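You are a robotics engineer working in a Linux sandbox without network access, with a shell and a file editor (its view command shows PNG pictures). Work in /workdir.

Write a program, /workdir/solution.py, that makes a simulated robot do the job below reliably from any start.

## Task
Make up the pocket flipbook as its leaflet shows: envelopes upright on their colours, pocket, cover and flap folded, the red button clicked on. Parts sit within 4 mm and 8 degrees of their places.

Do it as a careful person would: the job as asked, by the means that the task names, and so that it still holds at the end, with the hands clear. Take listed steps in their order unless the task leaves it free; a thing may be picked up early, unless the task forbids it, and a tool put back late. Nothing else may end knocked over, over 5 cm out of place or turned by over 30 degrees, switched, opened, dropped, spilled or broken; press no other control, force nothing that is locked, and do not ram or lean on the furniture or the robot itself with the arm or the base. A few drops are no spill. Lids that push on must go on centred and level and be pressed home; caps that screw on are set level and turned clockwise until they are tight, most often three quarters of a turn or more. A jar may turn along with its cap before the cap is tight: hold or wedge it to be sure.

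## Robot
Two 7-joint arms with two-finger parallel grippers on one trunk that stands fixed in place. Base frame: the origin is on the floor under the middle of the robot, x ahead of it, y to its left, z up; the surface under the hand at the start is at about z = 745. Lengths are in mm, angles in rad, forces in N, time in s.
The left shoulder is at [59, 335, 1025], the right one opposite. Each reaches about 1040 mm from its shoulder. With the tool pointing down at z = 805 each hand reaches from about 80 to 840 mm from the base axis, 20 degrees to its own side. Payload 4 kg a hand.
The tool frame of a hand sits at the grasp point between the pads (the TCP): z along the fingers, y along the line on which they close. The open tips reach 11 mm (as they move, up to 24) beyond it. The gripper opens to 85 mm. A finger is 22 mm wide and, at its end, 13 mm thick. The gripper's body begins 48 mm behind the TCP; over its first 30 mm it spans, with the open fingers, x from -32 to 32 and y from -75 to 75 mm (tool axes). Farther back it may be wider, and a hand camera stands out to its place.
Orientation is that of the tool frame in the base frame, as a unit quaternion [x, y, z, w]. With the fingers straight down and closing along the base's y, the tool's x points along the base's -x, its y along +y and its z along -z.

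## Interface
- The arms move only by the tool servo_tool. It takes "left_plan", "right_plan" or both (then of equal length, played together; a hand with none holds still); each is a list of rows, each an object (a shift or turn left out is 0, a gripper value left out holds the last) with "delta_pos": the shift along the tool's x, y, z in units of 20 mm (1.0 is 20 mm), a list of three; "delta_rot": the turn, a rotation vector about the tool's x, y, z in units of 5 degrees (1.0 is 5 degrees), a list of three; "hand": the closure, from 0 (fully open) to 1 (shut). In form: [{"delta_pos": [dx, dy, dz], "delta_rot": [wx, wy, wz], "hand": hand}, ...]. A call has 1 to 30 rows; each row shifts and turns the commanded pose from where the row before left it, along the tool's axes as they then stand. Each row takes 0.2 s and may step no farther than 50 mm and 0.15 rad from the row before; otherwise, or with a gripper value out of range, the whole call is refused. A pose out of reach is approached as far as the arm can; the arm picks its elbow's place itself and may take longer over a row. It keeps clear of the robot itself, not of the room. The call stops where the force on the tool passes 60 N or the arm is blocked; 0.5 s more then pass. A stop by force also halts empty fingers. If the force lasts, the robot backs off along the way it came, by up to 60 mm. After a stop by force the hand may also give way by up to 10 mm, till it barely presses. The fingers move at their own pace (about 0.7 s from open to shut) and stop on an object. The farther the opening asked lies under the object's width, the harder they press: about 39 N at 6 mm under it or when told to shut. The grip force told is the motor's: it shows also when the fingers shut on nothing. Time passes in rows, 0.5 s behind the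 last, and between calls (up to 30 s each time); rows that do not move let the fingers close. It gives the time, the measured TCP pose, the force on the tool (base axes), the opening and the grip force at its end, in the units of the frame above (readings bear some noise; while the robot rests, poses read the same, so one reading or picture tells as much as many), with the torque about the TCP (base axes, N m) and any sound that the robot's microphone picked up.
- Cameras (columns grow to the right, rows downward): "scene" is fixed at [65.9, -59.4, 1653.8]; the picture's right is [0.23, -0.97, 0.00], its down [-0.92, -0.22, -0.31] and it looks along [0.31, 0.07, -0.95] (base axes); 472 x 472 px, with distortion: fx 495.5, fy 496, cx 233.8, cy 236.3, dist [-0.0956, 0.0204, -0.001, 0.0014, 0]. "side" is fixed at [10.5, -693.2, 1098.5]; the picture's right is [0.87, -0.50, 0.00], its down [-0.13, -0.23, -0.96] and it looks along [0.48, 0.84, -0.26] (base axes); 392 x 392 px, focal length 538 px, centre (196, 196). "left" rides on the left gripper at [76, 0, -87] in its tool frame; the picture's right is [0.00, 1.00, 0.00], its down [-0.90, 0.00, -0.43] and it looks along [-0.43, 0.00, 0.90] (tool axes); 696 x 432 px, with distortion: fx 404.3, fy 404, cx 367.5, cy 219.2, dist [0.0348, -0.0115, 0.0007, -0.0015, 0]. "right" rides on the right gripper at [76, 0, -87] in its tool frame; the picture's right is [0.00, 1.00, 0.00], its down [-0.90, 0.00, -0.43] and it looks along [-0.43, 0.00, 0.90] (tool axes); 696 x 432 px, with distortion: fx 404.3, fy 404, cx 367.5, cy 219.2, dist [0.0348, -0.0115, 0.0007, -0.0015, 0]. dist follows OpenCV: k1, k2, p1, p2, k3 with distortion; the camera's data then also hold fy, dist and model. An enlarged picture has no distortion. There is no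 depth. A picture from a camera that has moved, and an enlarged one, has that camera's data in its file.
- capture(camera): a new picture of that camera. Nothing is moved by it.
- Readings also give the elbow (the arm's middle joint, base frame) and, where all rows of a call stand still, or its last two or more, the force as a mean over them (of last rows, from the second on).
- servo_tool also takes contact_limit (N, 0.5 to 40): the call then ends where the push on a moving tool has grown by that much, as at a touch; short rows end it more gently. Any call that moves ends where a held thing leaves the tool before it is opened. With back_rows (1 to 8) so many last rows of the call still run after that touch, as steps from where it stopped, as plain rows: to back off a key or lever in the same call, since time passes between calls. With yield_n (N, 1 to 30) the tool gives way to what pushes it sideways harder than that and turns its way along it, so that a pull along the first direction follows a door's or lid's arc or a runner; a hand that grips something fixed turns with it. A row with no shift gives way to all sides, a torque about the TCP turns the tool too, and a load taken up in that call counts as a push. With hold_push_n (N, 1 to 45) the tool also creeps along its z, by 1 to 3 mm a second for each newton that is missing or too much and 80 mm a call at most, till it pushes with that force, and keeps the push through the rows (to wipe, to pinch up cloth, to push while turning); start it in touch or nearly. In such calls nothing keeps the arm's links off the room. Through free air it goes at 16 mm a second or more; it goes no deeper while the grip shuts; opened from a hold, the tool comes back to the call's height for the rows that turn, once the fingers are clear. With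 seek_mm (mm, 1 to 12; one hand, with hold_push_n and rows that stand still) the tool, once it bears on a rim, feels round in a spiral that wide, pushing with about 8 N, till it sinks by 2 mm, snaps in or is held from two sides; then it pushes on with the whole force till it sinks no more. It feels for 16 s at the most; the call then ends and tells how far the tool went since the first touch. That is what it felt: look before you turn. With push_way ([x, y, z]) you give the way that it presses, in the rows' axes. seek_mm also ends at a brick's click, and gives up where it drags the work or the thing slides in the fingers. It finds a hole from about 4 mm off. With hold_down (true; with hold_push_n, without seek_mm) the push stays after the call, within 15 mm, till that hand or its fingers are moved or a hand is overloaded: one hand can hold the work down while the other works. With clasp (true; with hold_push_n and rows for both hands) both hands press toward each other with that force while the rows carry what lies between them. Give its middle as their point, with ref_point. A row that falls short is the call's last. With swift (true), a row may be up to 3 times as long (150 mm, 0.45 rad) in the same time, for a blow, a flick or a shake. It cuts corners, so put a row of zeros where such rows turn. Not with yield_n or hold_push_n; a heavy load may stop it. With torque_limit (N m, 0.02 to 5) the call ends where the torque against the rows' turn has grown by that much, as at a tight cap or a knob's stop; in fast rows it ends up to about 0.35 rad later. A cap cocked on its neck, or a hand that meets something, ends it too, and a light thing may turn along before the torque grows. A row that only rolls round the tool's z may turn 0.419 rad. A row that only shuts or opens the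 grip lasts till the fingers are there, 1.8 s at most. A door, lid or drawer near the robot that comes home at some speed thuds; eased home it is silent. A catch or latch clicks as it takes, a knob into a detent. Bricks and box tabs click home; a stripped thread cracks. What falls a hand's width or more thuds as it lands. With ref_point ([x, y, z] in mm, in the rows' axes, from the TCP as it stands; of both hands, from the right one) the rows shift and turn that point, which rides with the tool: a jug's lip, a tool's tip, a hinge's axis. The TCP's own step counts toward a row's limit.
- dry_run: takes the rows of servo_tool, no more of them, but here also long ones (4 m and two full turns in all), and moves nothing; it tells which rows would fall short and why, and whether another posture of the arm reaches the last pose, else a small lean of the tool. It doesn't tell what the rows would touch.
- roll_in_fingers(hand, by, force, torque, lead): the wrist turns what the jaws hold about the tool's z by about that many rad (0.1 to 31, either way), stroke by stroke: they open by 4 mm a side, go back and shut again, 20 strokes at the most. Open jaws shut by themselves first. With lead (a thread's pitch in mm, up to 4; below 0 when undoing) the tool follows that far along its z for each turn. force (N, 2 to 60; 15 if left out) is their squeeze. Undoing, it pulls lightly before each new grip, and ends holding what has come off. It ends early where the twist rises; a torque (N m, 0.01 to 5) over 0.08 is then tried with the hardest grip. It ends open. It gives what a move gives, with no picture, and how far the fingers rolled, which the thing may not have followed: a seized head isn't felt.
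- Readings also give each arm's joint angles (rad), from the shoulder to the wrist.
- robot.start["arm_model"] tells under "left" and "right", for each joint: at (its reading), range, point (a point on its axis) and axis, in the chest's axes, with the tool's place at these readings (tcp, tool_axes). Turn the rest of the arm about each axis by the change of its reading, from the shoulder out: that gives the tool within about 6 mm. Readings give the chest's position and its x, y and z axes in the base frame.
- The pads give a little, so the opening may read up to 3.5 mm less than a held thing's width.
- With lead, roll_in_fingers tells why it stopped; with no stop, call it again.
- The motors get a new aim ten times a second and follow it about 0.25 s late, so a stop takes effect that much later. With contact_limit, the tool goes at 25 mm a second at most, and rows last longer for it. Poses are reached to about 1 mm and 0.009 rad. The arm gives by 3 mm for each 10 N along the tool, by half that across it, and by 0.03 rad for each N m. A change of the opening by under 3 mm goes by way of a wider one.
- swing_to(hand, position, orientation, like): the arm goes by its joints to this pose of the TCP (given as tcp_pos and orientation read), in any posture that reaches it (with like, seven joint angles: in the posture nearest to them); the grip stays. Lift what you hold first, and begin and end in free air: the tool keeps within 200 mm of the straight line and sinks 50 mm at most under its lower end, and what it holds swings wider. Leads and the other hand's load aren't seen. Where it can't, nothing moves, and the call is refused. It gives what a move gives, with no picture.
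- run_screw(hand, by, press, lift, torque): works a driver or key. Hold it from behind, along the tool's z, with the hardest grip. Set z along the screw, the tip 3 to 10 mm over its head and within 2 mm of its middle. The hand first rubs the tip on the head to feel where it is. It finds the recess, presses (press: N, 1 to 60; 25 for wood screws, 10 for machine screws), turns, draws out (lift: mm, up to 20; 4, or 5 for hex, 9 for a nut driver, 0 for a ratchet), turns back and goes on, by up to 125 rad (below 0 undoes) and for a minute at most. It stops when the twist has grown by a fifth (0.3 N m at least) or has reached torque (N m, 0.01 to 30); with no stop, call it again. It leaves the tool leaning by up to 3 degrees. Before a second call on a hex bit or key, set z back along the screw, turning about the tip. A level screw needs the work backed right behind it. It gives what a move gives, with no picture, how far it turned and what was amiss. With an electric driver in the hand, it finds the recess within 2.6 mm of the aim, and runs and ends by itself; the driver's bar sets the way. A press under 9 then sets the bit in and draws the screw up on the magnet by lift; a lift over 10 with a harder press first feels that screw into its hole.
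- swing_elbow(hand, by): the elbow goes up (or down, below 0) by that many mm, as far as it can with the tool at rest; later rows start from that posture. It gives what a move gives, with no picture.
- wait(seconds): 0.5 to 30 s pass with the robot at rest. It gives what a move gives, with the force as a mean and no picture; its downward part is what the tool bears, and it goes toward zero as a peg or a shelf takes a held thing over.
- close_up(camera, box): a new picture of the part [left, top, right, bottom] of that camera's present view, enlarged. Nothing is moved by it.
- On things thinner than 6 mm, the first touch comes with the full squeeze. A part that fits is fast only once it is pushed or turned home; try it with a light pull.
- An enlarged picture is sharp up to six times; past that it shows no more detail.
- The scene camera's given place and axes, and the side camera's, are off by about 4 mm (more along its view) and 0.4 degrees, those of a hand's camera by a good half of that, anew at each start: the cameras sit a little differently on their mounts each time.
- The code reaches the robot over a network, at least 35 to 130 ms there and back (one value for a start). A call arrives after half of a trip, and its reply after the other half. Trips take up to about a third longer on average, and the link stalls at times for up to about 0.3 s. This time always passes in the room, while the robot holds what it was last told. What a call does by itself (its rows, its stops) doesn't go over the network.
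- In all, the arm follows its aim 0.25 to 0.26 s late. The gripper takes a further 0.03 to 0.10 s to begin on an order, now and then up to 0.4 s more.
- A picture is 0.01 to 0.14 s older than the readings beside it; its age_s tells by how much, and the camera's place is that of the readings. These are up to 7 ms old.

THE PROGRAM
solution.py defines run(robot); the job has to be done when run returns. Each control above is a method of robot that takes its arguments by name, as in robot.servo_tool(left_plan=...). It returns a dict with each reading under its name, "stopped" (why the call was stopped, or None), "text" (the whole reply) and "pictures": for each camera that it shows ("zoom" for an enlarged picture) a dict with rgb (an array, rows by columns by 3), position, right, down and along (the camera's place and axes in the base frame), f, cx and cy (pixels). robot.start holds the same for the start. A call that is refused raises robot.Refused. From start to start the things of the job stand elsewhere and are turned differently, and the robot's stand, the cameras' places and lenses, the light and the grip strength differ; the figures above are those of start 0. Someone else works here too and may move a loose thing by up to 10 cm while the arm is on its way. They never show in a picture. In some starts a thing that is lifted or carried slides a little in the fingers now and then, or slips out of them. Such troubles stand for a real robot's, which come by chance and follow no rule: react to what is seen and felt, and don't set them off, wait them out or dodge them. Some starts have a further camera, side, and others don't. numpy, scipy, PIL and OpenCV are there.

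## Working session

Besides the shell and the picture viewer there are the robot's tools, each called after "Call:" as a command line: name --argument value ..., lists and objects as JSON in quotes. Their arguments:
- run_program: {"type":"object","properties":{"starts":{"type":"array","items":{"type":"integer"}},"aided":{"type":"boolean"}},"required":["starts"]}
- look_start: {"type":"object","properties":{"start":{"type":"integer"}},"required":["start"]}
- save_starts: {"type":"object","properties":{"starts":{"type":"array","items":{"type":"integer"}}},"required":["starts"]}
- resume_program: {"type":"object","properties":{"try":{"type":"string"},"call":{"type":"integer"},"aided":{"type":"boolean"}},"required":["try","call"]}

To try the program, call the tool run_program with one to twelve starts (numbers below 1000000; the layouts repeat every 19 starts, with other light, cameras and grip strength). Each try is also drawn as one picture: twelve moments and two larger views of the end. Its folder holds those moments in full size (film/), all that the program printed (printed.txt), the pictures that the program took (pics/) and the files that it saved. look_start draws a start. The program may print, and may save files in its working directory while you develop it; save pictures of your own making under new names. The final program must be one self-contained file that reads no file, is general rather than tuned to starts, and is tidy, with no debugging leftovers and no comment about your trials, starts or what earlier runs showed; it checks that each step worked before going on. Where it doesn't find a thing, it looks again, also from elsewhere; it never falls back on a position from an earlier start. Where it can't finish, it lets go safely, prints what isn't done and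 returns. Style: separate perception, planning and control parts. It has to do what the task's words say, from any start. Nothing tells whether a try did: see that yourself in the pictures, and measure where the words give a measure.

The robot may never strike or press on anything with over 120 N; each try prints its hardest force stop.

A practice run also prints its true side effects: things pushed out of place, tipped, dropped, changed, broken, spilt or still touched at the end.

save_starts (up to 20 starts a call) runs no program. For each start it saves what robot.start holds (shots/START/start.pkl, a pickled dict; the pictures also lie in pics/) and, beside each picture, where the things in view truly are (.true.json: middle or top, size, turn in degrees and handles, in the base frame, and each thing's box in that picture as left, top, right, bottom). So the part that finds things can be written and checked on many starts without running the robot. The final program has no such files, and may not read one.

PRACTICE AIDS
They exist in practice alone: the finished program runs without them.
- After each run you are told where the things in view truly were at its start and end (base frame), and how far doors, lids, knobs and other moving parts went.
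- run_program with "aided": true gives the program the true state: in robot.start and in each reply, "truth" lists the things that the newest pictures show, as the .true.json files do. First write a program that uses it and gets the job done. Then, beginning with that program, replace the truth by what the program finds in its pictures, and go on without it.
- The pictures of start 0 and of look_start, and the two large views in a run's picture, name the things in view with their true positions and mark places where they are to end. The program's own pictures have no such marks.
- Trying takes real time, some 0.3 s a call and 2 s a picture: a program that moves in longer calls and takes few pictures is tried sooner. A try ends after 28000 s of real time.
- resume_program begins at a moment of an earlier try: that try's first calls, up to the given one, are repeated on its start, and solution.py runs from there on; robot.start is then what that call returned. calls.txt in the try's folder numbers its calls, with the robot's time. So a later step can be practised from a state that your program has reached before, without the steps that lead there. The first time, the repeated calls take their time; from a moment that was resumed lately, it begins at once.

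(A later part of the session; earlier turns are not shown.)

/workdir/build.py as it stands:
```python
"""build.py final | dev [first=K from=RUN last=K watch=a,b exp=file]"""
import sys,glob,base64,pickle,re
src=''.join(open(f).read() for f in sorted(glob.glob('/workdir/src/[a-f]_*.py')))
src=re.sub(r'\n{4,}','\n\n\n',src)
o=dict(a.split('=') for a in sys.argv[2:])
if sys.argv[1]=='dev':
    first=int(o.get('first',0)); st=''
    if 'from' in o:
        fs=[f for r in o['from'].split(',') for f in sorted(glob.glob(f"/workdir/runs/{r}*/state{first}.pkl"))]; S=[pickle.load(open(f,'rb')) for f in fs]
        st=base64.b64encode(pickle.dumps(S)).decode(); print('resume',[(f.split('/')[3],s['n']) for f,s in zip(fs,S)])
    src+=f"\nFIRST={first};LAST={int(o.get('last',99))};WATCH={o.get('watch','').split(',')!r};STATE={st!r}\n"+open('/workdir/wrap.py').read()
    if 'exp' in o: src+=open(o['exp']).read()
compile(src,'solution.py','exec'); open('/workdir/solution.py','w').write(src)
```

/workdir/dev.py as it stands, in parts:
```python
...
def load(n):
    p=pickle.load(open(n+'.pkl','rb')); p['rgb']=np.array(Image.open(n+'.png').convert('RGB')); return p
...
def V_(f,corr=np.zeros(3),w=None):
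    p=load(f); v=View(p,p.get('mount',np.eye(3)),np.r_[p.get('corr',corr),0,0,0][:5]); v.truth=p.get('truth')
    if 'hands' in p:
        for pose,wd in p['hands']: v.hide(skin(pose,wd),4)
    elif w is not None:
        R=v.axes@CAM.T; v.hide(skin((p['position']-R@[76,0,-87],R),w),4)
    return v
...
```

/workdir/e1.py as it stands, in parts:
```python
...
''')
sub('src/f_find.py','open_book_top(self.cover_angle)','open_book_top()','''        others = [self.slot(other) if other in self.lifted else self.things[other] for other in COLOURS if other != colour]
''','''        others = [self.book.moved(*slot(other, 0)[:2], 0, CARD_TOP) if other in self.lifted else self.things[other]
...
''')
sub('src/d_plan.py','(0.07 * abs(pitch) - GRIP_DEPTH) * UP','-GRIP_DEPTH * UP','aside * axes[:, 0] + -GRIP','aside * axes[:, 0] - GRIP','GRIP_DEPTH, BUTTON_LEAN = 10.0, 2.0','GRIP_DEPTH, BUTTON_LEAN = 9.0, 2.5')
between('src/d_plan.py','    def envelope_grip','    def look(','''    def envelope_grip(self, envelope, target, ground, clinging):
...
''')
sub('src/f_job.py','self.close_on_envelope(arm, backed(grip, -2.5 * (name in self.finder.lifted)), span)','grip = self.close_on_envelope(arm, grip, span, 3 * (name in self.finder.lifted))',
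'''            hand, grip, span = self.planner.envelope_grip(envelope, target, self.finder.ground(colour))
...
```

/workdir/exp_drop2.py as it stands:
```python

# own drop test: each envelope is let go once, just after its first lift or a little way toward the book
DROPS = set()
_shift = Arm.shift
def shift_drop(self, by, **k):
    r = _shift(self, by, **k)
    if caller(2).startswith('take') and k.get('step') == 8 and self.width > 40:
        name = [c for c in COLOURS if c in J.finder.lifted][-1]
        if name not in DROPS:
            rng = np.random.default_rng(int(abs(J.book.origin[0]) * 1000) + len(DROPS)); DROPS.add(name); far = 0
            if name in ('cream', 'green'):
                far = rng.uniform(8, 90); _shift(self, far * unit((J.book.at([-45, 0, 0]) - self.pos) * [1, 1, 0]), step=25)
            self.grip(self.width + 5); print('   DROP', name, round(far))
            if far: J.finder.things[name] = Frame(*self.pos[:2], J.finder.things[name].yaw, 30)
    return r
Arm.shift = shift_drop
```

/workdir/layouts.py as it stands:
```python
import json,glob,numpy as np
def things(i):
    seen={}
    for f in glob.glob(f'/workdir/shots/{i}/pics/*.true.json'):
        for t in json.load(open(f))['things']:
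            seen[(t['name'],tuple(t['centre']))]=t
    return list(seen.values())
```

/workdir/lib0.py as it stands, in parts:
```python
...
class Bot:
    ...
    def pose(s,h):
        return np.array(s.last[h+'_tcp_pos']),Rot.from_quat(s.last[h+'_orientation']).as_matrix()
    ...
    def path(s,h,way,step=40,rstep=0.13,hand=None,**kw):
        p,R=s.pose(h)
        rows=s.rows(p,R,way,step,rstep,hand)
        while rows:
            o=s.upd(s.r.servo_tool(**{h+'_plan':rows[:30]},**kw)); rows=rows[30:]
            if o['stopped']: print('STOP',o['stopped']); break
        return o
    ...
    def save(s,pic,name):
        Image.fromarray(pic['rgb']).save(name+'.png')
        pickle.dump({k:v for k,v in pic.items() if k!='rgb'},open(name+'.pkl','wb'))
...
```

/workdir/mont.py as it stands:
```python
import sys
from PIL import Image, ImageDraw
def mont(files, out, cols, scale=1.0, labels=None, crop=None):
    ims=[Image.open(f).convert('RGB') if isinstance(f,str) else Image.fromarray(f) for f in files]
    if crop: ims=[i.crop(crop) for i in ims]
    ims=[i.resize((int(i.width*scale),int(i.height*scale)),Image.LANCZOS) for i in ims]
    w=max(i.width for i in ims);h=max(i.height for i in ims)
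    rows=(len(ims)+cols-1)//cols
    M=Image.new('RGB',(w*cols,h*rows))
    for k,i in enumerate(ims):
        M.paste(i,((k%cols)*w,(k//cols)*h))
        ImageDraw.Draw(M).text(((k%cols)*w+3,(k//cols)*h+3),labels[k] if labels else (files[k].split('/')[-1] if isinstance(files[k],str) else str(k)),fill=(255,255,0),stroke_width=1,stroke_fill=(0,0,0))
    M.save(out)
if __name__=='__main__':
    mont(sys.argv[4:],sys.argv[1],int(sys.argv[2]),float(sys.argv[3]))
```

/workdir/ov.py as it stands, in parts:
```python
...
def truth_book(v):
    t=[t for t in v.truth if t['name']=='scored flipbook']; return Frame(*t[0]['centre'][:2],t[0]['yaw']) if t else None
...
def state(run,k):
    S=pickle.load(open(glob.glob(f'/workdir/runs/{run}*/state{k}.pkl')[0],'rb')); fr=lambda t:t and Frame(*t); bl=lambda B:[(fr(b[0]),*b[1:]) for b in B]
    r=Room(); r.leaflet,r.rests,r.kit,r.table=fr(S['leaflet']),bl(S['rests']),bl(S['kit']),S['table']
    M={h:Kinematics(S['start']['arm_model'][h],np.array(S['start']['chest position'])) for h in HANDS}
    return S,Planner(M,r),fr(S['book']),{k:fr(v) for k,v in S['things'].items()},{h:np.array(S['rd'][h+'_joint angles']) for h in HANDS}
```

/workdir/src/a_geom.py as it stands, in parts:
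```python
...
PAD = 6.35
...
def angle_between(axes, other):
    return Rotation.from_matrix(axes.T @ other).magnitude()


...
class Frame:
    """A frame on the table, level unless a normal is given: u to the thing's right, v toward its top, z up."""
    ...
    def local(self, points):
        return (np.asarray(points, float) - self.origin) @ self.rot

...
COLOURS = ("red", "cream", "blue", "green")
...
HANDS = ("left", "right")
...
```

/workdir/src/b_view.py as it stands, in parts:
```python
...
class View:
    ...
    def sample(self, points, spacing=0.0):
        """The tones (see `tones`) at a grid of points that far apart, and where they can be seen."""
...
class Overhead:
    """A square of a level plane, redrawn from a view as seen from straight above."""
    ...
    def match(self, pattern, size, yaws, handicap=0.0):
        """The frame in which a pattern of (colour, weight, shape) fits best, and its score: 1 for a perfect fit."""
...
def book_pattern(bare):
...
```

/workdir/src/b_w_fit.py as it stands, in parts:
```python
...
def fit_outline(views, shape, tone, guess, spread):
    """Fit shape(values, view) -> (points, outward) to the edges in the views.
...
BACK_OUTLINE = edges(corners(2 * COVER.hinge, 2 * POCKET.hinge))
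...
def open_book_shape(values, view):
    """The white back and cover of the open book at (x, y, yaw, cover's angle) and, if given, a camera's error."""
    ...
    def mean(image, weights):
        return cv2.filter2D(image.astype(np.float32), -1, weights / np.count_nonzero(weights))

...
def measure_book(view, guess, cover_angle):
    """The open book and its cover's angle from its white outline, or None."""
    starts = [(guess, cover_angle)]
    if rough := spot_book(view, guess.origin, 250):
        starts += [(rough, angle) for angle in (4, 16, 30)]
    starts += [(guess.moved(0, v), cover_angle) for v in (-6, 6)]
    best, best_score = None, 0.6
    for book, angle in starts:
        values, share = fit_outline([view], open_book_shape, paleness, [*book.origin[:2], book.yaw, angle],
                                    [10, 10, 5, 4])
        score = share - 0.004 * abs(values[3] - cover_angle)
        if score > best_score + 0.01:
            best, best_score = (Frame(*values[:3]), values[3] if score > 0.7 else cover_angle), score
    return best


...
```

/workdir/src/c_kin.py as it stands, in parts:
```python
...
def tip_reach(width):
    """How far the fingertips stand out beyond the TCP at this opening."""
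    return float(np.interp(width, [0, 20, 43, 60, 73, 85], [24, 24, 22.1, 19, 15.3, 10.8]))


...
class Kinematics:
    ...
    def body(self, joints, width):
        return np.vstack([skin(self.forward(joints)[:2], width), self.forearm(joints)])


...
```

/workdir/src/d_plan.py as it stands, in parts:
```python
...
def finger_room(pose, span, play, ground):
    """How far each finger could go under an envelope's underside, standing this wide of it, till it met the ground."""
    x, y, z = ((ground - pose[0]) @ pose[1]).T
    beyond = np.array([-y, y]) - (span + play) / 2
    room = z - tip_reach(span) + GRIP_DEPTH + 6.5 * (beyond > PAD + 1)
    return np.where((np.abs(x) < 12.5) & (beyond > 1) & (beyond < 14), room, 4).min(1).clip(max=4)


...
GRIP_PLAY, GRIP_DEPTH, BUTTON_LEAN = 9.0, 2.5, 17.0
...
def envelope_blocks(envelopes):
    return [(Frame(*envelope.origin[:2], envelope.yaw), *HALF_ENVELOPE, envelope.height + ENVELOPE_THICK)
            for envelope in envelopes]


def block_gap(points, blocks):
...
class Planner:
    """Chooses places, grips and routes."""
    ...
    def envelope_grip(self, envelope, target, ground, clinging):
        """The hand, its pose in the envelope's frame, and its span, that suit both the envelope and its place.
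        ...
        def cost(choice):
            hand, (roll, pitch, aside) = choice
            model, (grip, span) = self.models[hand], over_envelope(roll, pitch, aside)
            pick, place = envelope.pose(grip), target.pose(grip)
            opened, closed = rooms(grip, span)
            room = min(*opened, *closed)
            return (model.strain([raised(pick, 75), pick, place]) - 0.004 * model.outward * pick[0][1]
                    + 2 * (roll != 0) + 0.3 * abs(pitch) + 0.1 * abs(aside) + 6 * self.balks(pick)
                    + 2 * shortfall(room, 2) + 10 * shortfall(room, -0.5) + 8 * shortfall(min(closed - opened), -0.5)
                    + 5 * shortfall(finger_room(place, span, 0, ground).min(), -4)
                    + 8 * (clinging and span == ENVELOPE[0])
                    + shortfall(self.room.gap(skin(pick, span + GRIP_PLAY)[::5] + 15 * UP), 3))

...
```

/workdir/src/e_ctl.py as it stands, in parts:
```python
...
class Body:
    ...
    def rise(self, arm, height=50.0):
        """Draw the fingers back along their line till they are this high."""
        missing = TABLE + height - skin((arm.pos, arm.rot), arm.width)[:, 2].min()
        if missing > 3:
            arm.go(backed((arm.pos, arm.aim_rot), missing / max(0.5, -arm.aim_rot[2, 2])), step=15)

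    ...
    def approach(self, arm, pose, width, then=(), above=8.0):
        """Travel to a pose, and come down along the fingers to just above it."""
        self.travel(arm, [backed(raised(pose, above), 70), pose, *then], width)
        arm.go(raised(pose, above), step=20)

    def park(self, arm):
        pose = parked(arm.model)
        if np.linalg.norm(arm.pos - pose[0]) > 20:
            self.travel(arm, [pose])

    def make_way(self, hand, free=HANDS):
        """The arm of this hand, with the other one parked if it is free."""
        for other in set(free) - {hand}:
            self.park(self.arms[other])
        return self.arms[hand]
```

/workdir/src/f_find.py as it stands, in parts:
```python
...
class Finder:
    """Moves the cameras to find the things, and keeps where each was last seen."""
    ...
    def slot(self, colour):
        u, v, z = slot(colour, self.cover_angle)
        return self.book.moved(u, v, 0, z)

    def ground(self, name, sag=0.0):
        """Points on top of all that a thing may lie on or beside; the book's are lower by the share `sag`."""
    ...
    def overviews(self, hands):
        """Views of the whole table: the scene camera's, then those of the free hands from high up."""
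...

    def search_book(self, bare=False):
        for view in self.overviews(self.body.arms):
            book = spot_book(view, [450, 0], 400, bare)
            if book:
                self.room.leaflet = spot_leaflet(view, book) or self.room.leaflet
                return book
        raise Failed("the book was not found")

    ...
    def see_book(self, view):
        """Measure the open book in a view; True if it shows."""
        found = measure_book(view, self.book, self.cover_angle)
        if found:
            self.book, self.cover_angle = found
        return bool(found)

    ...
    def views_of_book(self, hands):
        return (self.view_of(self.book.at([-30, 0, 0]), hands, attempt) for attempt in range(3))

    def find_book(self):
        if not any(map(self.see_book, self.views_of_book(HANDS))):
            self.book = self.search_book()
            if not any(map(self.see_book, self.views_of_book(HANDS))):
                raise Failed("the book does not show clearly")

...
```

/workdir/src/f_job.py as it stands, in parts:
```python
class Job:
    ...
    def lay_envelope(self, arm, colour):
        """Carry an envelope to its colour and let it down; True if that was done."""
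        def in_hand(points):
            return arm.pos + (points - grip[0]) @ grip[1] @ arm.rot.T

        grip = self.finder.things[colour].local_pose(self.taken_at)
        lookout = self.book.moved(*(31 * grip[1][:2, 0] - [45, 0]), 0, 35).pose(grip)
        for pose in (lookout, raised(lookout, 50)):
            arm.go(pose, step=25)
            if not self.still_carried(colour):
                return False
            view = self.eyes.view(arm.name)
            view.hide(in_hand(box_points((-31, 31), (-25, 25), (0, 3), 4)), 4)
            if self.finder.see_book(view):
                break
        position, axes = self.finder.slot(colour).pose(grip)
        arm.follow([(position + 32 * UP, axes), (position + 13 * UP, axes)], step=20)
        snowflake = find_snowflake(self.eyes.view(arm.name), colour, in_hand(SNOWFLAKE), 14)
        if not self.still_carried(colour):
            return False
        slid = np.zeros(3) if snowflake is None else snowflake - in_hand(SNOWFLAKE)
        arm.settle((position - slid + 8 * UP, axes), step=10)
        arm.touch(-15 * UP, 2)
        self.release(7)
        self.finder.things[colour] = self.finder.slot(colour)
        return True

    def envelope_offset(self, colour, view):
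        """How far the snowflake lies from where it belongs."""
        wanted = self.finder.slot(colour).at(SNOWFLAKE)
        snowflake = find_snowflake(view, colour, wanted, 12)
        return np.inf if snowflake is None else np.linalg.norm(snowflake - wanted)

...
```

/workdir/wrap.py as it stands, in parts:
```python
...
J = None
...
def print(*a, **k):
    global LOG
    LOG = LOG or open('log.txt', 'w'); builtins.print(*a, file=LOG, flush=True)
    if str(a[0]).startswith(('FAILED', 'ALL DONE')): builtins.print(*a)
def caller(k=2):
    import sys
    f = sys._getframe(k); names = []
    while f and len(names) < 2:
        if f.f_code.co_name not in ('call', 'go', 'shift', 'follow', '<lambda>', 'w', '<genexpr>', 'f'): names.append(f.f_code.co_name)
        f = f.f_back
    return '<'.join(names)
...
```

```bash
cd /workdir; grep -vE "follow|>>|   level" runs/124_start35/log.txt | cut -c1-135 | sed -n '/== 5/,$p' | sed -n 2,18p; echo; python - <<'E'
import glob,re
n=f1=f2=0
for p in sorted(glob.glob('/workdir/runs/1[0-2][0-9]_*/log.txt')):
    L=open(p).read().split('\n')
    for i,l in enumerate(L):
        if 'lay_envelope' in l and ' touch ' in l:
            b=[x for x in L[max(0,i-6):i] if re.match(r' \d+ book ',x)]
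            if b:
                n+=1; 
                if 'False' in b[-1]: f2+=1; print(p.split('/')[3],b[-1][:100])
                elif len(b)>1 and 'False' in b[-2]: f1+=1
print(n,f1,f2)
from PIL import Image
fs=[glob.glob(f'/workdir/runs/124_start24/v{k}_*.png')[0] for k in (244,246)]
im=Image.new('RGB',(1392,432)); [im.paste(Image.open(f),(696*i,0)) for i,f in enumerate(fs)]; im.save('/workdir/view/look124.png')
E
sed -n 95,149p src/b_w_fit.py
```

```text
 185 travel<reach_for r grip  [ 0.9 31.2 56.5] F [-0. -1. -0.] w71.5/0
 187 see green True (331.4,-211.4,-109.8,h13) err [-0.2 -0.5] -0.2 z12 t0
   snowflake [-0.4 -0.6  0. ]
 195 close_on_envelope<take r grip  [185.4 -67.2  10.3] F [-1.  0. -0.] w61.9/14
 198 shift_drop<take r grip  [124.3 -49.4  33.9] F [ 1. -1. -1.] w66.1/0
   DROP green 64
 199 take<put_envelope r grip  [124.3 -49.4  35.4] F [ 1. -1.  0.] w71.2/0
 199 TAKE FAILED green 4 [124.3 -49.4  35.4] [-0.7 -0.7  0.5]
 202 book True (428.7,-42.0,-99.9,h0) 48.7 err [-0.9 -0.9] -0.1 z8 t0
 202 see green True (360.3,-154.5,-111.0,h0) err [-0.4 -0.5] 0.0 z-0 t0
 203 travel<reach_for r grip  [123.1 -48.4 100.5] F [-1. -1. -0.] w53.4/0
 205 book False (428.7,-42.0,-99.9,h0) 48.7 err [-0.9 -0.9] -0.1 z8 t0
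 205 see green True (360.2,-154.9,-111.0,h0) err [-0.7 -0.5] 0.0 z-0 t0
 DRAG [123. -48.   0.] False
   snowflake [ 0.6 -0.4  0. ]
 209 level<close_on_envelope r press  [122.6 -48.1   0. ] F [ 1. -0.  3.] w53.6/1
 211 close_on_envelope<take r grip  [123.2 -48.9  -0. ] F [ 0. -1.  5.] w43.9/10

109_start26  270 book False (369.0,71.2,-109.2,h0) 5.8 err [50.4  4.8] 0.2 z8 t0
124_start24  246 book False (380.7,-27.9,-96.4,h0) 5.6 err [  5.6 -22.2] -5.6 z8 t0
217 0 2
def button_shape(values, view):
    frame = Frame(values[0], values[1], 0, values[2])
    return silhouette(frame, (BUTTON_RADIUS * CIRCLE, CIRCLE), BUTTON_PROFILE, view.position)


def find_snowflake(view, colour, middle, reach, normals=(UP,)):
    """The middle of the six-armed snowflake on an envelope of this colour, level with a point and near it; or None.

    The envelope is taken to face along one of the normals.
    """
    def mean(image, weights):
        return cv2.filter2D(image.astype(np.float32), -1, weights / np.count_nonzero(weights))

    def likeness(level, normal):
        on_envelope = cells - sight * (cells @ normal / (sight @ normal))[..., None]
        x, y, _ = np.moveaxis(on_envelope @ Frame(0, 0, 0, 0, normal).rot, -1, 0)
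        arms, around, disc = (ring(*radii)(x, y) for radii in ((3.5, 8), (9.3, 12), (0, 12)))
        waves = (wave(6 * np.arctan2(y, x)) for wave in (np.cos, np.sin))
        sixfold = np.hypot(*(mean(level, arms * (wave - wave[arms].mean())) for wave in waves))
        spread = np.sqrt(np.abs(mean(level ** 2, disc) - mean(level, disc) ** 2) + 0.02 ** 2)
        return sixfold / spread * (mean(paper * over.seen, around) > 0.4)

    over, sight = Overhead(view, middle, middle[2] - TABLE, reach + 13, 0.5), middle - view.position
    cells = np.stack(np.meshgrid(*[np.arange(-24, 25) * over.cell] * 2, [0], indexing="ij"), -1)[:, :, 0]
    levels = [cv2.GaussianBlur(tone, (0, 0), 0.7) for tone in (over.red, over.light)]
    paper = 1 - sum(map(over.tint, ("red", "blue", "green"))) if colour == "cream" else over.tint(colour)
    scores = np.max([likeness(*case) for case in product(levels, normals)], 0) * (over.distance(middle) <= reach)
    peak = np.unravel_index(scores.argmax(), scores.shape)
    return over.points[peak] if scores[peak] > 0.3 else None


def find_pin(view, near, reach):
    """The tip of the brass pin near a point, or None. The view has to slant, so that the tip stands out."""
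    over = Overhead(view, near, PIN[2] - PIN_BALL, reach + 18, 0.15)
    brass = (cv2.GaussianBlur(over.blue, (0, 0), 1.0) < -0.58) & (over.red < 0.7) & over.seen
    brass = cv2.morphologyEx(brass.astype(np.uint8), cv2.MORPH_CLOSE, np.ones((7, 7)))
    count, labels, stats, _ = cv2.connectedComponentsWithStats(cv2.morphologyEx(brass, cv2.MORPH_OPEN, np.ones((3, 3))))
    sight = unit(near - view.position)
    away = unit(sight * [1, 1, 0])
    tips = []
    for label in range(1, count):
        if 25 < stats[label, cv2.CC_STAT_AREA] * over.cell ** 2 < 300:
            points = over.points[labels == label]
            ahead = points @ away
            tip = points[ahead > ahead.max() - 1.2].mean(0)
            tips.append(tip + away * (ahead.max() - tip @ away + PIN_BALL / sight[2]))
    tips = [tip for tip in tips if np.linalg.norm((tip - near)[:2]) < reach]
    return min(tips, key=lambda tip: np.linalg.norm(tip - near), default=None)


def spot_book(view, near, span, bare=False):
    """The open book, roughly, by its coloured frames; or None."""
    yaws = range(-165, -14, 5)
    book, score = Overhead(view, near, 4, span, 3).match(book_pattern(bare), 150, yaws)
    return book if score > 0.3 else None
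```

View /workdir/view/look124.png

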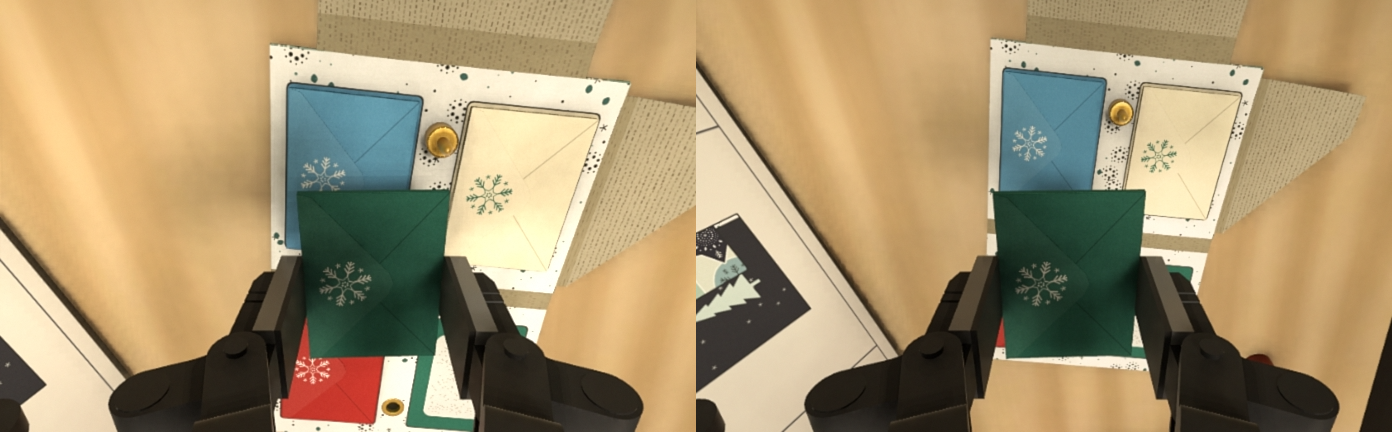

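```bash
cd /workdir; sed -n 1,94p src/b_w_fit.py | grep -vE '^\s*$' | sed -n 1,200p | grep -A32 "def fit_outline"; grep -A14 "def open_book_shape" src/b_w_fit.py; grep -B1 -A12 "^BOOK_OUTLINE\|^BACK_OUTLINE\|^COVER_OUTLINE" src/b_w_fit.py | head -30; cat t33.py | head -20; grep -hE " book True" runs/1[0-2][0-9]_*/log.txt | awk '{print int($5/5)*5}' | sort -n | uniq -c | tr '\n' ';'
```

```text
def fit_outline(views, shape, tone, guess, spread):
    """Fit shape(values, view) -> (points, outward) to the edges in the views.
    `spread` tells how far each value may lie from its guess. Gives the values and the share of the outline that fits.
    """
    guess = values = np.array(guess, float)
    for reach in (5.0, 2.5, 1.2):
        targets, normals, seen = [], [], 0
        for view in views:
            points, outward = shape(values, view)
            found, visible, good = trace(view, points, outward, tone, reach)
            along = np.cross(UP, outward[good])
            pixels = view.project(found[good])
            across = unit(view.project(found[good] + along) - pixels)[:, ::-1] * [1, -1]
            targets.append((view, good, pixels, across / view.scale(found[good])[:, None]))
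            normals.append(outward[good, :2])
            seen += max(visible.sum(), 0.4 * len(points))
        def misfit(trial):
            return np.concatenate([np.sum((view.project(shape(trial, view)[0][good]) - pixels) * across, 1)
                                   for view, good, pixels, across in targets])
        values = least_squares(lambda trial: np.r_[misfit(trial), 0.3 * (trial - guess) / spread], values,
                               loss="soft_l1" if reach > 4 else "cauchy", f_scale=0.3, max_nfev=25).x
    fitting = np.vstack(normals)[np.abs(misfit(values)) < 0.6]
    pinned = np.linalg.eigvalsh(fitting.T @ fitting)[0] > 5
    return values, pinned * len(fitting) / seen
BACK_OUTLINE = edges(corners(2 * COVER.hinge, 2 * POCKET.hinge))
COVER_OUTLINE = edges(corners(COVER.length, 2 * POCKET.hinge))
ENVELOPE_OUTLINE = edges(corners(*ENVELOPE))
def open_book_shape(values, view):
    """The white back and cover of the open book at (x, y, yaw, cover's angle) and, if given, a camera's error."""
    book, angle = Frame(*values[:3]), values[3]
    reach, side, _ = ([COVER.length / 2, 0, 0] + COVER_OUTLINE[0] * [-1, 1, 1]).T
    cover = COVER.point(0, angle, reach[:, None], side[:, None], 0.5)
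    points = book.at(np.vstack([BACK_OUTLINE[0] + UP, cover]))
def open_book_shape(values, view):
    """The white back and cover of the open book at (x, y, yaw, cover's angle) and, if given, a camera's error."""
    book, angle = Frame(*values[:3]), values[3]
    reach, side, _ = ([COVER.length / 2, 0, 0] + COVER_OUTLINE[0] * [-1, 1, 1]).T
    cover = COVER.point(0, angle, reach[:, None], side[:, None], 0.5)
    points = book.at(np.vstack([BACK_OUTLINE[0] + UP, cover]))
    if len(values) > 4:
        shift, spin = view.corrected(values[4:])
        points = view.position + (points - view.position - shift) @ spin
    return points, np.vstack([BACK_OUTLINE[1], COVER_OUTLINE[1]]) @ book.rot.T


def envelope_shape(values, view):
    return silhouette(Frame(*values), ENVELOPE_OUTLINE, [(0, 0), (0, ENVELOPE_THICK)], view.position)


BACK_OUTLINE = edges(corners(2 * COVER.hinge, 2 * POCKET.hinge))
COVER_OUTLINE = edges(corners(COVER.length, 2 * POCKET.hinge))
ENVELOPE_OUTLINE = edges(corners(*ENVELOPE))


def open_book_shape(values, view):
    """The white back and cover of the open book at (x, y, yaw, cover's angle) and, if given, a camera's error."""
    book, angle = Frame(*values[:3]), values[3]
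    reach, side, _ = ([COVER.length / 2, 0, 0] + COVER_OUTLINE[0] * [-1, 1, 1]).T
    cover = COVER.point(0, angle, reach[:, None], side[:, None], 0.5)
    points = book.at(np.vstack([BACK_OUTLINE[0] + UP, cover]))
    if len(values) > 4:
        shift, spin = view.corrected(values[4:])
        points = view.position + (points - view.position - shift) @ spin
import sys,re
exec(open('ov.py').read())
if sys.argv[1]=='old': exec(''.join(open(f).read() for f in sorted(glob.glob('/workdir/old/src_098/[a-f]_*.py'))))
cases=[]
for f in sorted(glob.glob('runs/0[6-9]*/log.txt')):
    d=os.path.dirname(f); last=None
    for l in open(f):
        m=re.match(r' (\d+) see (red|cream|blue|green) (\w+) \(([-\d.]+),([-\d.]+),([-\d.]+),h(\d+).* z([-\d]+) t',l)
        if m and m[8] not in('12','13'):
            g=glob.glob(f'{d}/v{int(m[1]):03d}_*.pkl')
            if g and 'scene' not in g[0]: cases.append((g[0][:-4],m[2],float(m[4]),float(m[5])))
cases=cases[::2]
def job(c):
    f,col,x,y=c; v=V_(f); b=truth_book(v)
    T=[t for t in v.truth if 'hook' in t['name']]
    if b is None or not T: return None
    t=min(T,key=lambda t:np.hypot(t['centre'][0]-x,t['centre'][1]-y))
    if np.hypot(t['centre'][0]-x,t['centre'][1]-y)>20: return None
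    bl=[(Frame(*r['centre'][:2],r['yaw']-90),26,83,13) for r in v.truth if r['name']=='envelope rest']
    bl+=envelope_blocks([Frame(*o['centre'][:2],o['yaw'],13 if o['centre'][2]>757 else 1.2) for o in T if o is not t])
    520 0;    438 5;      2 30;      2 45;
```

View /workdir/runs/124_start35/v202_right.png

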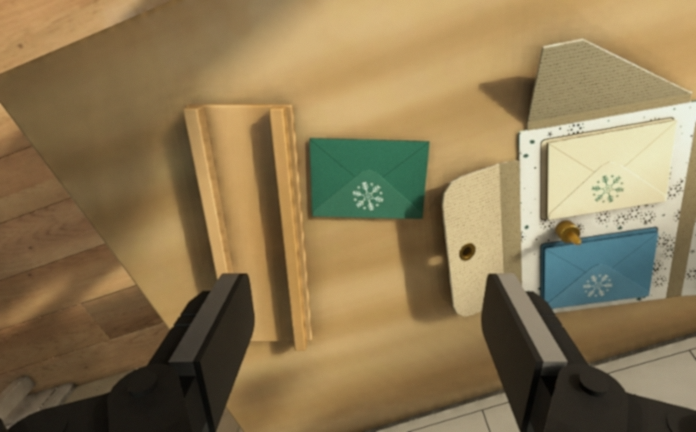

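```bash
cd /workdir; cat ov.py; sed -n '/^class Overhead/,$p' src/b_view.py | grep -A40 "def match"; grep -A16 "^def book_pattern" src/b_*.py | cut -d- -f2- ; ls runs/109_start26/v2[67]*.pkl
```

```text
exec(open('/workdir/dev.py').read())
def truth_book(v):
    t=[t for t in v.truth if t['name']=='scored flipbook']; return Frame(*t[0]['centre'][:2],t[0]['yaw']) if t else None
def draw(v,pts,col,im=None):
    im=v.rgb.astype(np.uint8).copy() if im is None else im
    for p in v.project(np.atleast_2d(pts)): cv2.circle(im,(int(p[0]*16-8),int(p[1]*16-8)),14,col,-1,cv2.LINE_AA,4)
    return im
def state(run,k):
    S=pickle.load(open(glob.glob(f'/workdir/runs/{run}*/state{k}.pkl')[0],'rb')); fr=lambda t:t and Frame(*t); bl=lambda B:[(fr(b[0]),*b[1:]) for b in B]
    r=Room(); r.leaflet,r.rests,r.kit,r.table=fr(S['leaflet']),bl(S['rests']),bl(S['kit']),S['table']
    M={h:Kinematics(S['start']['arm_model'][h],np.array(S['start']['chest position'])) for h in HANDS}
    return S,Planner(M,r),fr(S['book']),{k:fr(v) for k,v in S['things'].items()},{h:np.array(S['rd'][h+'_joint angles']) for h in HANDS}
    def match(self, pattern, size, yaws, handicap=0.0):
        """The frame in which a pattern of (colour, weight, shape) fits best, and its score: 1 for a perfect fit."""
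        ticks = np.arange(-np.ceil(size / self.cell), np.ceil(size / self.cell) + 1) * self.cell
        x, y = np.meshgrid(ticks, ticks, indexing="ij")
        tints = {name: self.tint(name) for name, _, _ in pattern}
        best, best_score = None, -np.inf
        for yaw in yaws:
            cos, sin, _ = heading(yaw)
            kernels = {name: np.zeros_like(x, np.float32) for name in tints}
            for name, weight, shape in pattern:
                inside = shape(x * cos + y * sin, y * cos - x * sin)
                kernels[name] += weight * inside / inside.sum()
            scores = sum(cv2.filter2D(tints[name], -1, kernels[name], borderType=cv2.BORDER_CONSTANT)
                         for name in tints)
            scores = cv2.GaussianBlur(scores, (0, 0), 0.7) - handicap
            peak = np.unravel_index(scores.argmax(), scores.shape)
            if scores[peak] > best_score:
                best, best_score = Frame(*self.points[peak][:2], yaw), scores[peak]
        return best, float(best_score)

    def behind(self, leaflet):
        """The cells that are hidden by the leaflet, whose pictures look like the things."""
        if leaflet is None:
            return False
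        eye, cells = leaflet.local(self.view.position), leaflet.local(self.points)
        face = heading(LEAFLET_LEAN) @ [V, -UP, U]
        share = (-eye @ face) / np.maximum((cells - eye) @ face, 1e-6)
        hit = eye + share[..., None] * (cells - eye)
        return (share < 1) & (np.abs(hit[..., 0]) < LEAFLET_WIDTH / 2 + 10) & (hit[..., 2] < LEAFLET_HEIGHT + 20)


def book_pattern(bare):
    pattern = []
    for colour in ("red", "blue", "green"):
        u, v, _ = slot(colour, 5)
        pattern += [(colour, 1 / 3, rim(u, v, 51, 34, 6)), (colour, -1 / 3, rim(u, v, 71, 53, 6))]
        if bare:
            pattern.append((colour, -1 / 3, box(u, v, 40, 24)))
    return pattern


src/b_view.py:def book_pattern(bare):
    pattern = []
    for colour in ("red", "blue", "green"):
        u, v, _ = slot(colour, 5)
        pattern += [(colour, 1 / 3, rim(u, v, 51, 34, 6)), (colour, -1 / 3, rim(u, v, 71, 53, 6))]
        if bare:
            pattern.append((colour, -1 / 3, box(u, v, 40, 24)))
    return pattern


def envelope_pattern(colour):
    return [(colour, 1, box(0, 0, 59, 41)), (colour, -1, rim(0, 0, 66, 48, 7))]


BUTTON_PATTERN = [("red", 1, ring(0, 7.5)), ("red", -2, ring(15, 22))]
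LEAFLET_PATTERN = [("pale", 1, box(0, 8, 410, 12)), ("pale", -1, box(0, -6, 410, 8)),
                   ("pale", -0.15, box(-230, 5, 20, 10)), ("pale", -0.15, box(230, 5, 20, 10))]
runs/109_start26/v268_right.pkl
runs/109_start26/v270_right.pkl
runs/109_start26/v272_right.pkl
runs/109_start26/v279_right.pkl
```

```bash
cd /workdir; cat dev.py | head -20; cat > t35.py <<'E'
exec(open('ov.py').read())
for f in ['124_start24/v232_right','124_start24/v244_right','124_start24/v246_right','109_start26/v268_right','109_start26/v270_right']:
    v=V_('runs/'+f); d=pickle.load(open('runs/'+f+'.pkl','rb')); g=Frame(*d['book']); t=truth_book(v)
    b,s=Overhead(v,g.origin,4,250,3).match(book_pattern(False),150,range(-165,-14,5))
    print(f,'true',g.local(t.origin)[:2],round(t.yaw-g.yaw,1),'rough',t.local(b.origin)[:2],b.yaw-t.yaw,round(s,2), 'fit from truth',fit_outline([v],open_book_shape,paleness,[*t.origin[:2],t.yaw,3],[10,10,5,4])[1])
E
python t35.py; grep -vE "follow|>>|   level| grip " runs/109_start26/log.txt | grep -A14 " 268 book" | cut -c1-110
```

```text
import glob,pickle,json,os,time
from PIL import Image
exec(''.join(open(f).read() for f in sorted(glob.glob('/workdir/src/[a-f]_*.py'))))
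np.set_printoptions(precision=2,suppress=True,linewidth=170)
from layouts import things
from mont import mont
def load(n):
    p=pickle.load(open(n+'.pkl','rb')); p['rgb']=np.array(Image.open(n+'.png').convert('RGB')); return p
SHOTS=sorted(int(os.path.basename(d)) for d in glob.glob('/workdir/shots/*'))
def shot(i,cam): return pickle.load(open(f'/workdir/shots/{i}/start.pkl','rb'))['pictures'][cam]
LAYT={}
def layout(i):
    i%=19
    if i in LAYT: return LAYT[i]
    T={}
    for k in SHOTS:
        if k%19==i:
            for t in things(k): T[t['name'],tuple(np.round(np.array(t['centre'])/4))]=t
    for f in glob.glob('/workdir/runs/*/out_*.pkl')+glob.glob('/workdir/runs/*/scene.pkl'):
        if int(f.split('start')[1].split('/')[0])%19==i:
124_start24/v232_right true [  6.39 -20.13] -4.6 rough [168.91 -20.43] 1.0 0.23 fit from truth 0.42592592592592593
124_start24/v244_right true [  5.62 -22.23] -5.6 rough [52.38 60.94] 7.0 0.21 fit from truth 0.753968253968254
124_start24/v246_right true [  5.62 -22.23] -5.6 rough [-8.69  1.96] -23.0 0.26 fit from truth 0.69375
109_start26/v268_right true [50.43  4.84] 0.2 rough [ 0.11 -0.98] -1.0 0.31 fit from truth 0.8695652173913043
109_start26/v270_right true [50.43  4.84] 0.2 rough [ 0.11 -0.98] -1.0 0.4 fit from truth 0.8914285714285715
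 268 book False (369.0,71.2,-109.2,h0) 5.8 err [50.4  4.8] 0.2 z8 t0
 270 book False (369.0,71.2,-109.2,h0) 5.8 err [50.4  4.8] 0.2 z8 t0
   snowflake [2.1 0.2 0. ]
 276 lay_envelope<lay_drop r touch True [-95.3 -29.3   1.7] F [-0. -0. -0.] w43.9/15
 279 book True (357.2,22.5,-108.6,h0) 5.8 err [ 0.8 -1. ] -0.4 z8 t0
   snowflake False
 offset inf
 283 book True (356.4,22.0,-108.6,h0) 0.0 err [ 0.2 -0.4] -0.4 z8 t0
 283 see green True (371.9,167.9,-108.0,h0,t1) err [-0.1  0.1] -1.0 z2 t3
 285 book True (356.4,22.1,-108.5,h0) -0.0 err [ 0.3 -0.3] -0.5 z8 t0
 285 see green True (371.9,168.1,-108.0,h0,t1) err [0.1 0.1] -1.0 z2 t3
   snowflake [0.5 0.2 0. ]
 289 level<close_on_envelope l press  [-143.3  -31.2    1. ] F [-0.  1.  4.] w71.1/1
 291 level<close_on_envelope l press  [-143.8  -31.4    0.9] F [-0. -0.  3.] w70.7/1
 294 TAKE FAILED green 3 [-142.8  -30.9    6.2] [-0.5 -0.1 -0.2]
```

```bash
cd /workdir; grep -E " book True" runs/1[0-2][0-9]_*/log.txt | awk '$6>12{print $1,$2,$6}' ; cat > t36.py <<'E'
exec(open('ov.py').read())
import re
from multiprocessing import Pool
C=[];nf=npress=0
for f in sorted(glob.glob('runs/11[4-9]*/log.txt')+glob.glob('runs/12*/log.txt')):
    d=os.path.dirname(f); L=open(f).read().split('\n')
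    for i,l in enumerate(L):
        m=re.match(r' (\d+) book (\w+) \(([-\d.]+),([-\d.]+),([-\d.]+),h\d+\) ([-\d.]+)',l)
        if m and any(x.startswith(' offset') for x in L[i+1:i+3]): npress+=1; nf+=m[2]=='False'
        if m and m[2]=='True':
            g=glob.glob(f'{d}/v{int(m[1]):03d}_*.pkl')
            if g: C.append((g[0][:-4],[float(m[k]) for k in (3,4,5)],float(m[6])))
print('press views',npress,'book unseen',nf,len(C))
def job(c):
    v=V_(c[0]); T={t['name'].split()[-1]:t['now'] for t in v.truth if 'now' in t}
    if 'cover' not in T: return None
    a=T['cover']+T.get('spine',-3*(T['cover']<5))
    return v.sample(open_book_shape([*c[1],5],v)[0][len(BACK_OUTLINE[0]):])[1].mean(),c[2]-a
with Pool(8) as p: R=p.map(job,C)
print('no truth',sum(r is None for r in R)); R=np.array([r for r in R if r])
for lo in np.arange(0,1,0.1):
    e=R[(R[:,0]>=lo)&(R[:,0]<lo+0.1001),1]
    if len(e): print(round(lo,1),len(e),round(e.mean(),1),round(e.std(),1),round(abs(e).max(),1))
E
time python t36.py
```

```text
runs/109_start21/log.txt: 258 34.4
runs/109_start21/log.txt: 270 34.4
runs/124_start35/log.txt: 202 48.7
runs/124_start35/log.txt: 215 48.7
press views 138 book unseen 0 562multiprocessing.pool.RemoteTraceback: 
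"""
Traceback (most recent call last):
  File "/workdir/t36.py", line 18, in job
    return v.sample(open_book_shape([*c[1],5],v)[0][len(BACK_OUTLINE[0]):])[1].mean(),c[2]-a
           ~~~~~~~~^^^^^^^^^^^^^^^^^^^^^^^^^^^^^^^^^^^^^^^^^^^^^^^^^^^^^^^^
  File "<string>", line 224, in sample
  File "<string>", line 224, in <genexpr>
cv2.error: OpenCV(4.12.0) /io/opencv/modules/imgproc/src/imgwarp.cpp:1821: error: (-215:Assertion failed) ((map1.type() == CV_32FC2 || map1.type() == CV_16SC2) && map2.empty()) || (map1.type() == CV_32FC1 && map2.type() == CV_32FC1) in function 'remap'

"""

The above exception was the direct cause of the following exception:

Traceback (most recent call last):
  File "/workdir/t36.py", line 19, in <module>
    with Pool(8) as p: R=p.map(job,C)
                         ~~~~~^^^^^^^
cv2.error: OpenCV(4.12.0) /io/opencv/modules/imgproc/src/imgwarp.cpp:1821: error: (-215:Assertion failed) ((map1.type() == CV_32FC2 || map1.type() == CV_16SC2) && map2.empty()) || (map1.type() == CV_32FC1 && map2.type() == CV_32FC1) in function 'remap'


real	0m2.642s
user	0m3.221s
sys	0m0.448s
```

```bash
cd /workdir; sed -i 's/\[len(BACK_OUTLINE\[0\]):\])/[None,len(BACK_OUTLINE[0]):])/' t36.py; time python t36.py 2>&1 | tail -14
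```

```text
press views 138 book unseen 0 562
no truth 0
0.0 3 0.9 0.7 1.6
0.1 18 4.6 13.9 43.8
0.2 7 -1.8 1.7 5.0
0.3 42 -0.1 0.5 1.8
0.4 97 -0.3 0.6 2.1
0.5 54 -0.3 0.4 1.3
0.6 89 -0.2 0.5 1.4
0.7 50 0.1 0.4 1.0
0.8 51 -0.0 0.2 0.8
0.9 153 0.4 0.4 1.7
real	0m12.103s
user	0m21.446s
sys	0m0.687s
```

```bash
cd /workdir; python - <<'E'
def sub(p,a,b):
    s=open(p).read(); assert s.count(a)==1,(p,a,s.count(a)); open(p,'w').write(s.replace(a,b))
sub('src/b_w_fit.py','''            best, best_score = (Frame(*values[:3]), values[3] if score > 0.7 else cover_angle), score
''','''            cover = open_book_shape([*values[:3], cover_angle], view)[0][None, len(BACK_OUTLINE[0]):]
            cover_shows = score > 0.7 and view.sample(cover)[1].mean() > 0.3
            best, best_score = (Frame(*values[:3]), values[3] if cover_shows else cover_angle), score
''')
sub('src/f_find.py','''    def search_book(self, bare=False):
        for view in self.overviews(self.body.arms):''','''    def search_book(self, hands=HANDS, bare=False):
        for view in self.overviews(hands):''')
sub('src/f_find.py','''    def find_book(self):
        if not any(map(self.see_book, self.views_of_book(HANDS))):
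            self.book = self.search_book()
            if not any(map(self.see_book, self.views_of_book(HANDS))):''','''    def find_book(self, hands=HANDS):
        if not any(map(self.see_book, self.views_of_book(hands))):
            self.book = self.search_book(hands)
            if not any(map(self.see_book, self.views_of_book(hands))):''')
sub('src/f_job.py','''            if self.finder.see_book(view):
                break
        position, axes''','''            if self.finder.see_book(view):
                break
        else:
            self.body.park(arm)
            self.finder.find_book([hand for hand in HANDS if hand != arm.name])
            self.body.approach(self.body.make_way(arm.name), self.finder.slot(colour).pose(grip), None, above=40)
        position, axes''')
sub('src/f_job.py','''envelope.yaw)
        self.body.rise(arm)
        return True
''','''envelope.yaw)
        self.finder.find_book()
        return True
''')
sub('src/f_job.py','''        self.finder.see_book(view)
        if self.envelope_offset(colour, view) > 2.7:
            return False
''','''        if not self.finder.see_book(view):
            self.finder.find_book()
            return False
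        if self.envelope_offset(colour, view) > 2.7:
            return False
''')
sub('src/d_plan.py','''GRIP_DEPTH + 6.5 * (beyond > PAD + 1)''','''GRIP_DEPTH + (beyond > PAD + 1)''')
E
grep -n "search_book" src/*.py; cat mock.py | head -50
```

```text
src/f_find.py:42:    def search_book(self, hands=HANDS, bare=False):
src/f_find.py:74:            self.book = rough[-1] if rough else self.search_book()
src/f_find.py:79:        self.book = self.search_book(bare=True)
src/f_find.py:139:            self.book = self.search_book(hands)
"""kinematic dry run of the whole job: mock.py seed layouts..."""
exec(open('t11.py').read().split("if __name__")[0])
import sys
from multiprocessing import Pool
class Rob:
    class Refused(Exception): pass
    def __init__(r,start): r.start=start
def setq(a,q):
    p,R=a.model.forward(q)[:2]; n=a.name
    a.readings.update({n+'_tcp_pos':p,n+'_orientation':Rotation.from_matrix(R).as_quat(),n+'_joint angles':q})
def moveto(a,pose):
    q=a.joints; p0,R0=a.pos,a.rot; sp=Rotation.from_matrix(R0.T@pose[1]).as_rotvec(); n=int(max(np.linalg.norm(pose[0]-p0)/25,np.linalg.norm(sp)/.15))+1
    for k in range(1,n+1): q=a.model.refined(q,(p0+(pose[0]-p0)*k/n,R0@Rotation.from_rotvec(sp*k/n).as_matrix()))
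    setq(a,q); a.aim,a.aim_rot=pose
    e=min((q-a.model.range[:,0]).min(),(a.model.range[:,1]-q).min())
    if e<-0.05: W.append(f'{STEP[:9]}:{a.name[0]} limit j{np.argmin(np.minimum(q-a.model.range[:,0],a.model.range[:,1]-q))+1} {e:.2f}')
def follow(a,way,width=None,**k):
    for p in way: moveto(a,p)
    if width is not None: a.grip(width)
    return False
Arm.follow=follow
Arm.settle=lambda a,pose,**k: moveto(a,pose)
Arm.grip=lambda a,w: a.readings.update({a.name+'_gripper_width':max(w,4)})
Arm.touch=lambda a,by,*r,**k: (moveto(a,(a.aim+by*0.4,a.aim_rot)),setattr(a,'clicked',True),True)[2]
Arm.press=lambda a,f,way=None,along=(),turned=0,**k: len(along) and moveto(a,(a.aim+along[-1],turn(UP,turned)@a.aim_rot))
Arm.holds=lambda a,w: True
def swing(a,pose,q): setq(a,q); a.aim,a.aim_rot=pose; N[0]+=1; return True
Arm.swing=swing
class FV:
    free=np.ones(1)
    def hide(s,*a): pass
Eyes.view=lambda *a,**k: FV()
Finder.see=Finder.see_book=Finder.still_there=lambda *a: True
Job.envelope_offset=lambda *a:0; Job.land=lambda s,a,f,w,*r:(a.follow(w),True)[1]; Arm.level=lambda a:None; Job.square_gusset=lambda s:None
find_snowflake=lambda *a:None; find_pin=lambda v,n,r:n; measure_button=lambda v,g,**k:g
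shows_book_shut=shows_pocket_folded=lambda *a:True
def one(arg):
    global W,N,STEP
    seed,i=arg; rng=np.random.default_rng(seed*100+i); W=[];N=[0]; STEP='survey'
    l,r=room(i); J=Job(Rob(pickle.load(open(f'shots/{i}/start.pkl','rb')))); F=J.finder
    F.book=l['book']; F.things={n:l[n] for n in LABELS}; J.room.leaflet=r.leaflet.moved(*rng.normal(0,2*(seed>0),2)); t=time.time()
    if seed>0:
        while True:
            b=Frame(*(l['button'].origin+rng.uniform(30,100)*heading(rng.uniform(0,360)))[:2],0)
            if r.gap(b.at([[0,0,3]]),open_book_blocks(l['book'])+envelope_blocks([l[c] for c in COLOURS])+r.kit)>14 and r.overhang(b.origin)<30: break
        F.things['button']=b
    b0=F.things['button']
    try:
        for a in J.body.arms.values(): J.body.park(a)
        for a in J.body.arms.values():
```

```bash
cd /workdir; cat > t37.py <<'E'
exec(open('ov.py').read())
from multiprocessing import Pool
new_room=finger_room
def old_room(pose, span, play, ground):
    x, y, z = ((ground - pose[0]) @ pose[1]).T
    beyond = np.array([-y, y]) - (span + play) / 2
    room = z - tip_reach(span) + GRIP_DEPTH + 6.5 * (beyond > PAD + 1)
    return np.where((np.abs(x) < 12.5) & (beyond > 1) & (beyond < 14), room, 4).min(1).clip(max=4)
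D={}
for f in sorted(glob.glob('runs/1[01]*/state5.pkl')+glob.glob('runs/0[89]*/state5.pkl')):
    if os.path.exists(f.replace('state5','state2')): D.setdefault(int(f.split('start')[1].split('/')[0])%19,[]).append(f.split('/')[1])
def job(run):
    global finger_room
    out=[]
    for k,c in enumerate(COLOURS):
        S,P,book,things,q=state(run,k+2); F=Finder.__new__(Finder); F.room=P.room; F.book=book; F.things=things; F.shut=False; F.lifted=set(COLOURS[:k]); F.cover_angle=S['angle']
        r=[]
        for finger_room in (old_room,new_room): r.append(P.envelope_grip(things[c],F.slot(c),F.ground(c),False))
        a,b=r
        if a[0]!=b[0] or a[2]!=b[2] or np.abs(a[1][0]-b[1][0]).max()>0.05 or angle_between(a[1][1],b[1][1])>0.01: out.append((run,c,a[0],a[2],a[1][0],b[0],b[2],b[1][0],round(np.degrees(angle_between(a[1][1],b[1][1])))))
    return out
R=[r for v in D.values() for r in v[-3:]]; print(sorted(D),len(R))
with Pool(8) as p:
    for o in p.map(job,R):
        for x in o: print(*x)
E
time python t37.py
```

```text
[0, 1, 2, 3, 4, 5, 6, 7, 8, 9, 10, 11, 12, 13, 14, 15, 16, 17, 18] 57
097_start193 green right 62.0 [-0.   -0.   15.93] right 44.0 [ 0.   -0.   21.92] 90
113_start22 green right 62.0 [-0.   -0.   15.93] right 44.0 [ 0.   -0.   21.92] 90
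118_start269 green right 62.0 [-0.   -0.   15.93] right 44.0 [ 0.   -0.   21.92] 90
097_start198 green right 62.0 [ 0.   11.   15.93] left 62.0 [ -0.   -11.    15.93] 0
real	1m33.436s
user	3m1.124s
sys	0m0.403s
```

```bash
cd /workdir; sed -i 's/finger_room(place, span, 0, ground).min(), -4)/finger_room(place, span, 0, ground).min(), -9.5)/' src/d_plan.py; cat > t37.py <<'E'
exec(open('ov.py').read())
from multiprocessing import Pool
OLD={}; exec(''.join(open(f).read() for f in sorted(glob.glob('/workdir/old/src_122/[a-f]_*.py'))),OLD)
D={}
for f in sorted(glob.glob('runs/1[01]*/state5.pkl')+glob.glob('runs/0[89]*/state5.pkl')):
    if os.path.exists(f.replace('state5','state2')): D.setdefault(int(f.split('start')[1].split('/')[0])%19,[]).append(f.split('/')[1])
def job(run):
    out=[]
    for k,c in enumerate(COLOURS):
        S,P,book,things,q=state(run,k+2); F=Finder.__new__(Finder); F.room=P.room; F.book=book; F.things=things; F.shut=False; F.lifted=set(COLOURS[:k]); F.cover_angle=S['angle']
        a,b=[f(P,things[c],F.slot(c),F.ground(c),False) for f in (OLD['Planner'].envelope_grip,Planner.envelope_grip)]
        if a[0]!=b[0] or a[2]!=b[2] or np.abs(a[1][0]-b[1][0]).max()>0.05 or angle_between(a[1][1],b[1][1])>0.01: out.append((run,c,a[0],a[2],a[1][0],b[0],b[2],b[1][0],round(np.degrees(angle_between(a[1][1],b[1][1]))),'button',things[c].local(things['button'].origin),book.local(things['button'].origin)))
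    return out
R=sorted({r for v in D.values() for r in v[-1:]}|{'097_start193','113_start22','118_start269','097_start198'}|set(D[8][-3:]))
with Pool(4) as p:
    for o in p.map(job,R):
        for x in o: print(*x)
print(len(R))
E
time python t37.py
```

```text
23
real	0m56.281s
user	1m22.305s
sys	0m26.686s
```

```bash
cd /workdir; cat >> exp_drop2.py <<'E'
BLIND = []
_see_book = Finder.see_book
def see_book_blind(self, view):
    if caller(2).startswith('lay_envelope') and len(self.lifted - {'button'}) == 1 + 2 * (int(J.room.leaflet.origin[0]) % 2) and len(BLIND) < 2:
        BLIND.append(1); print('   BLIND'); return False
    return _see_book(self, view)
Finder.see_book = see_book_blind
E
python build.py dev last=5 exp=exp_drop2.py
```

```text
(no output)
```

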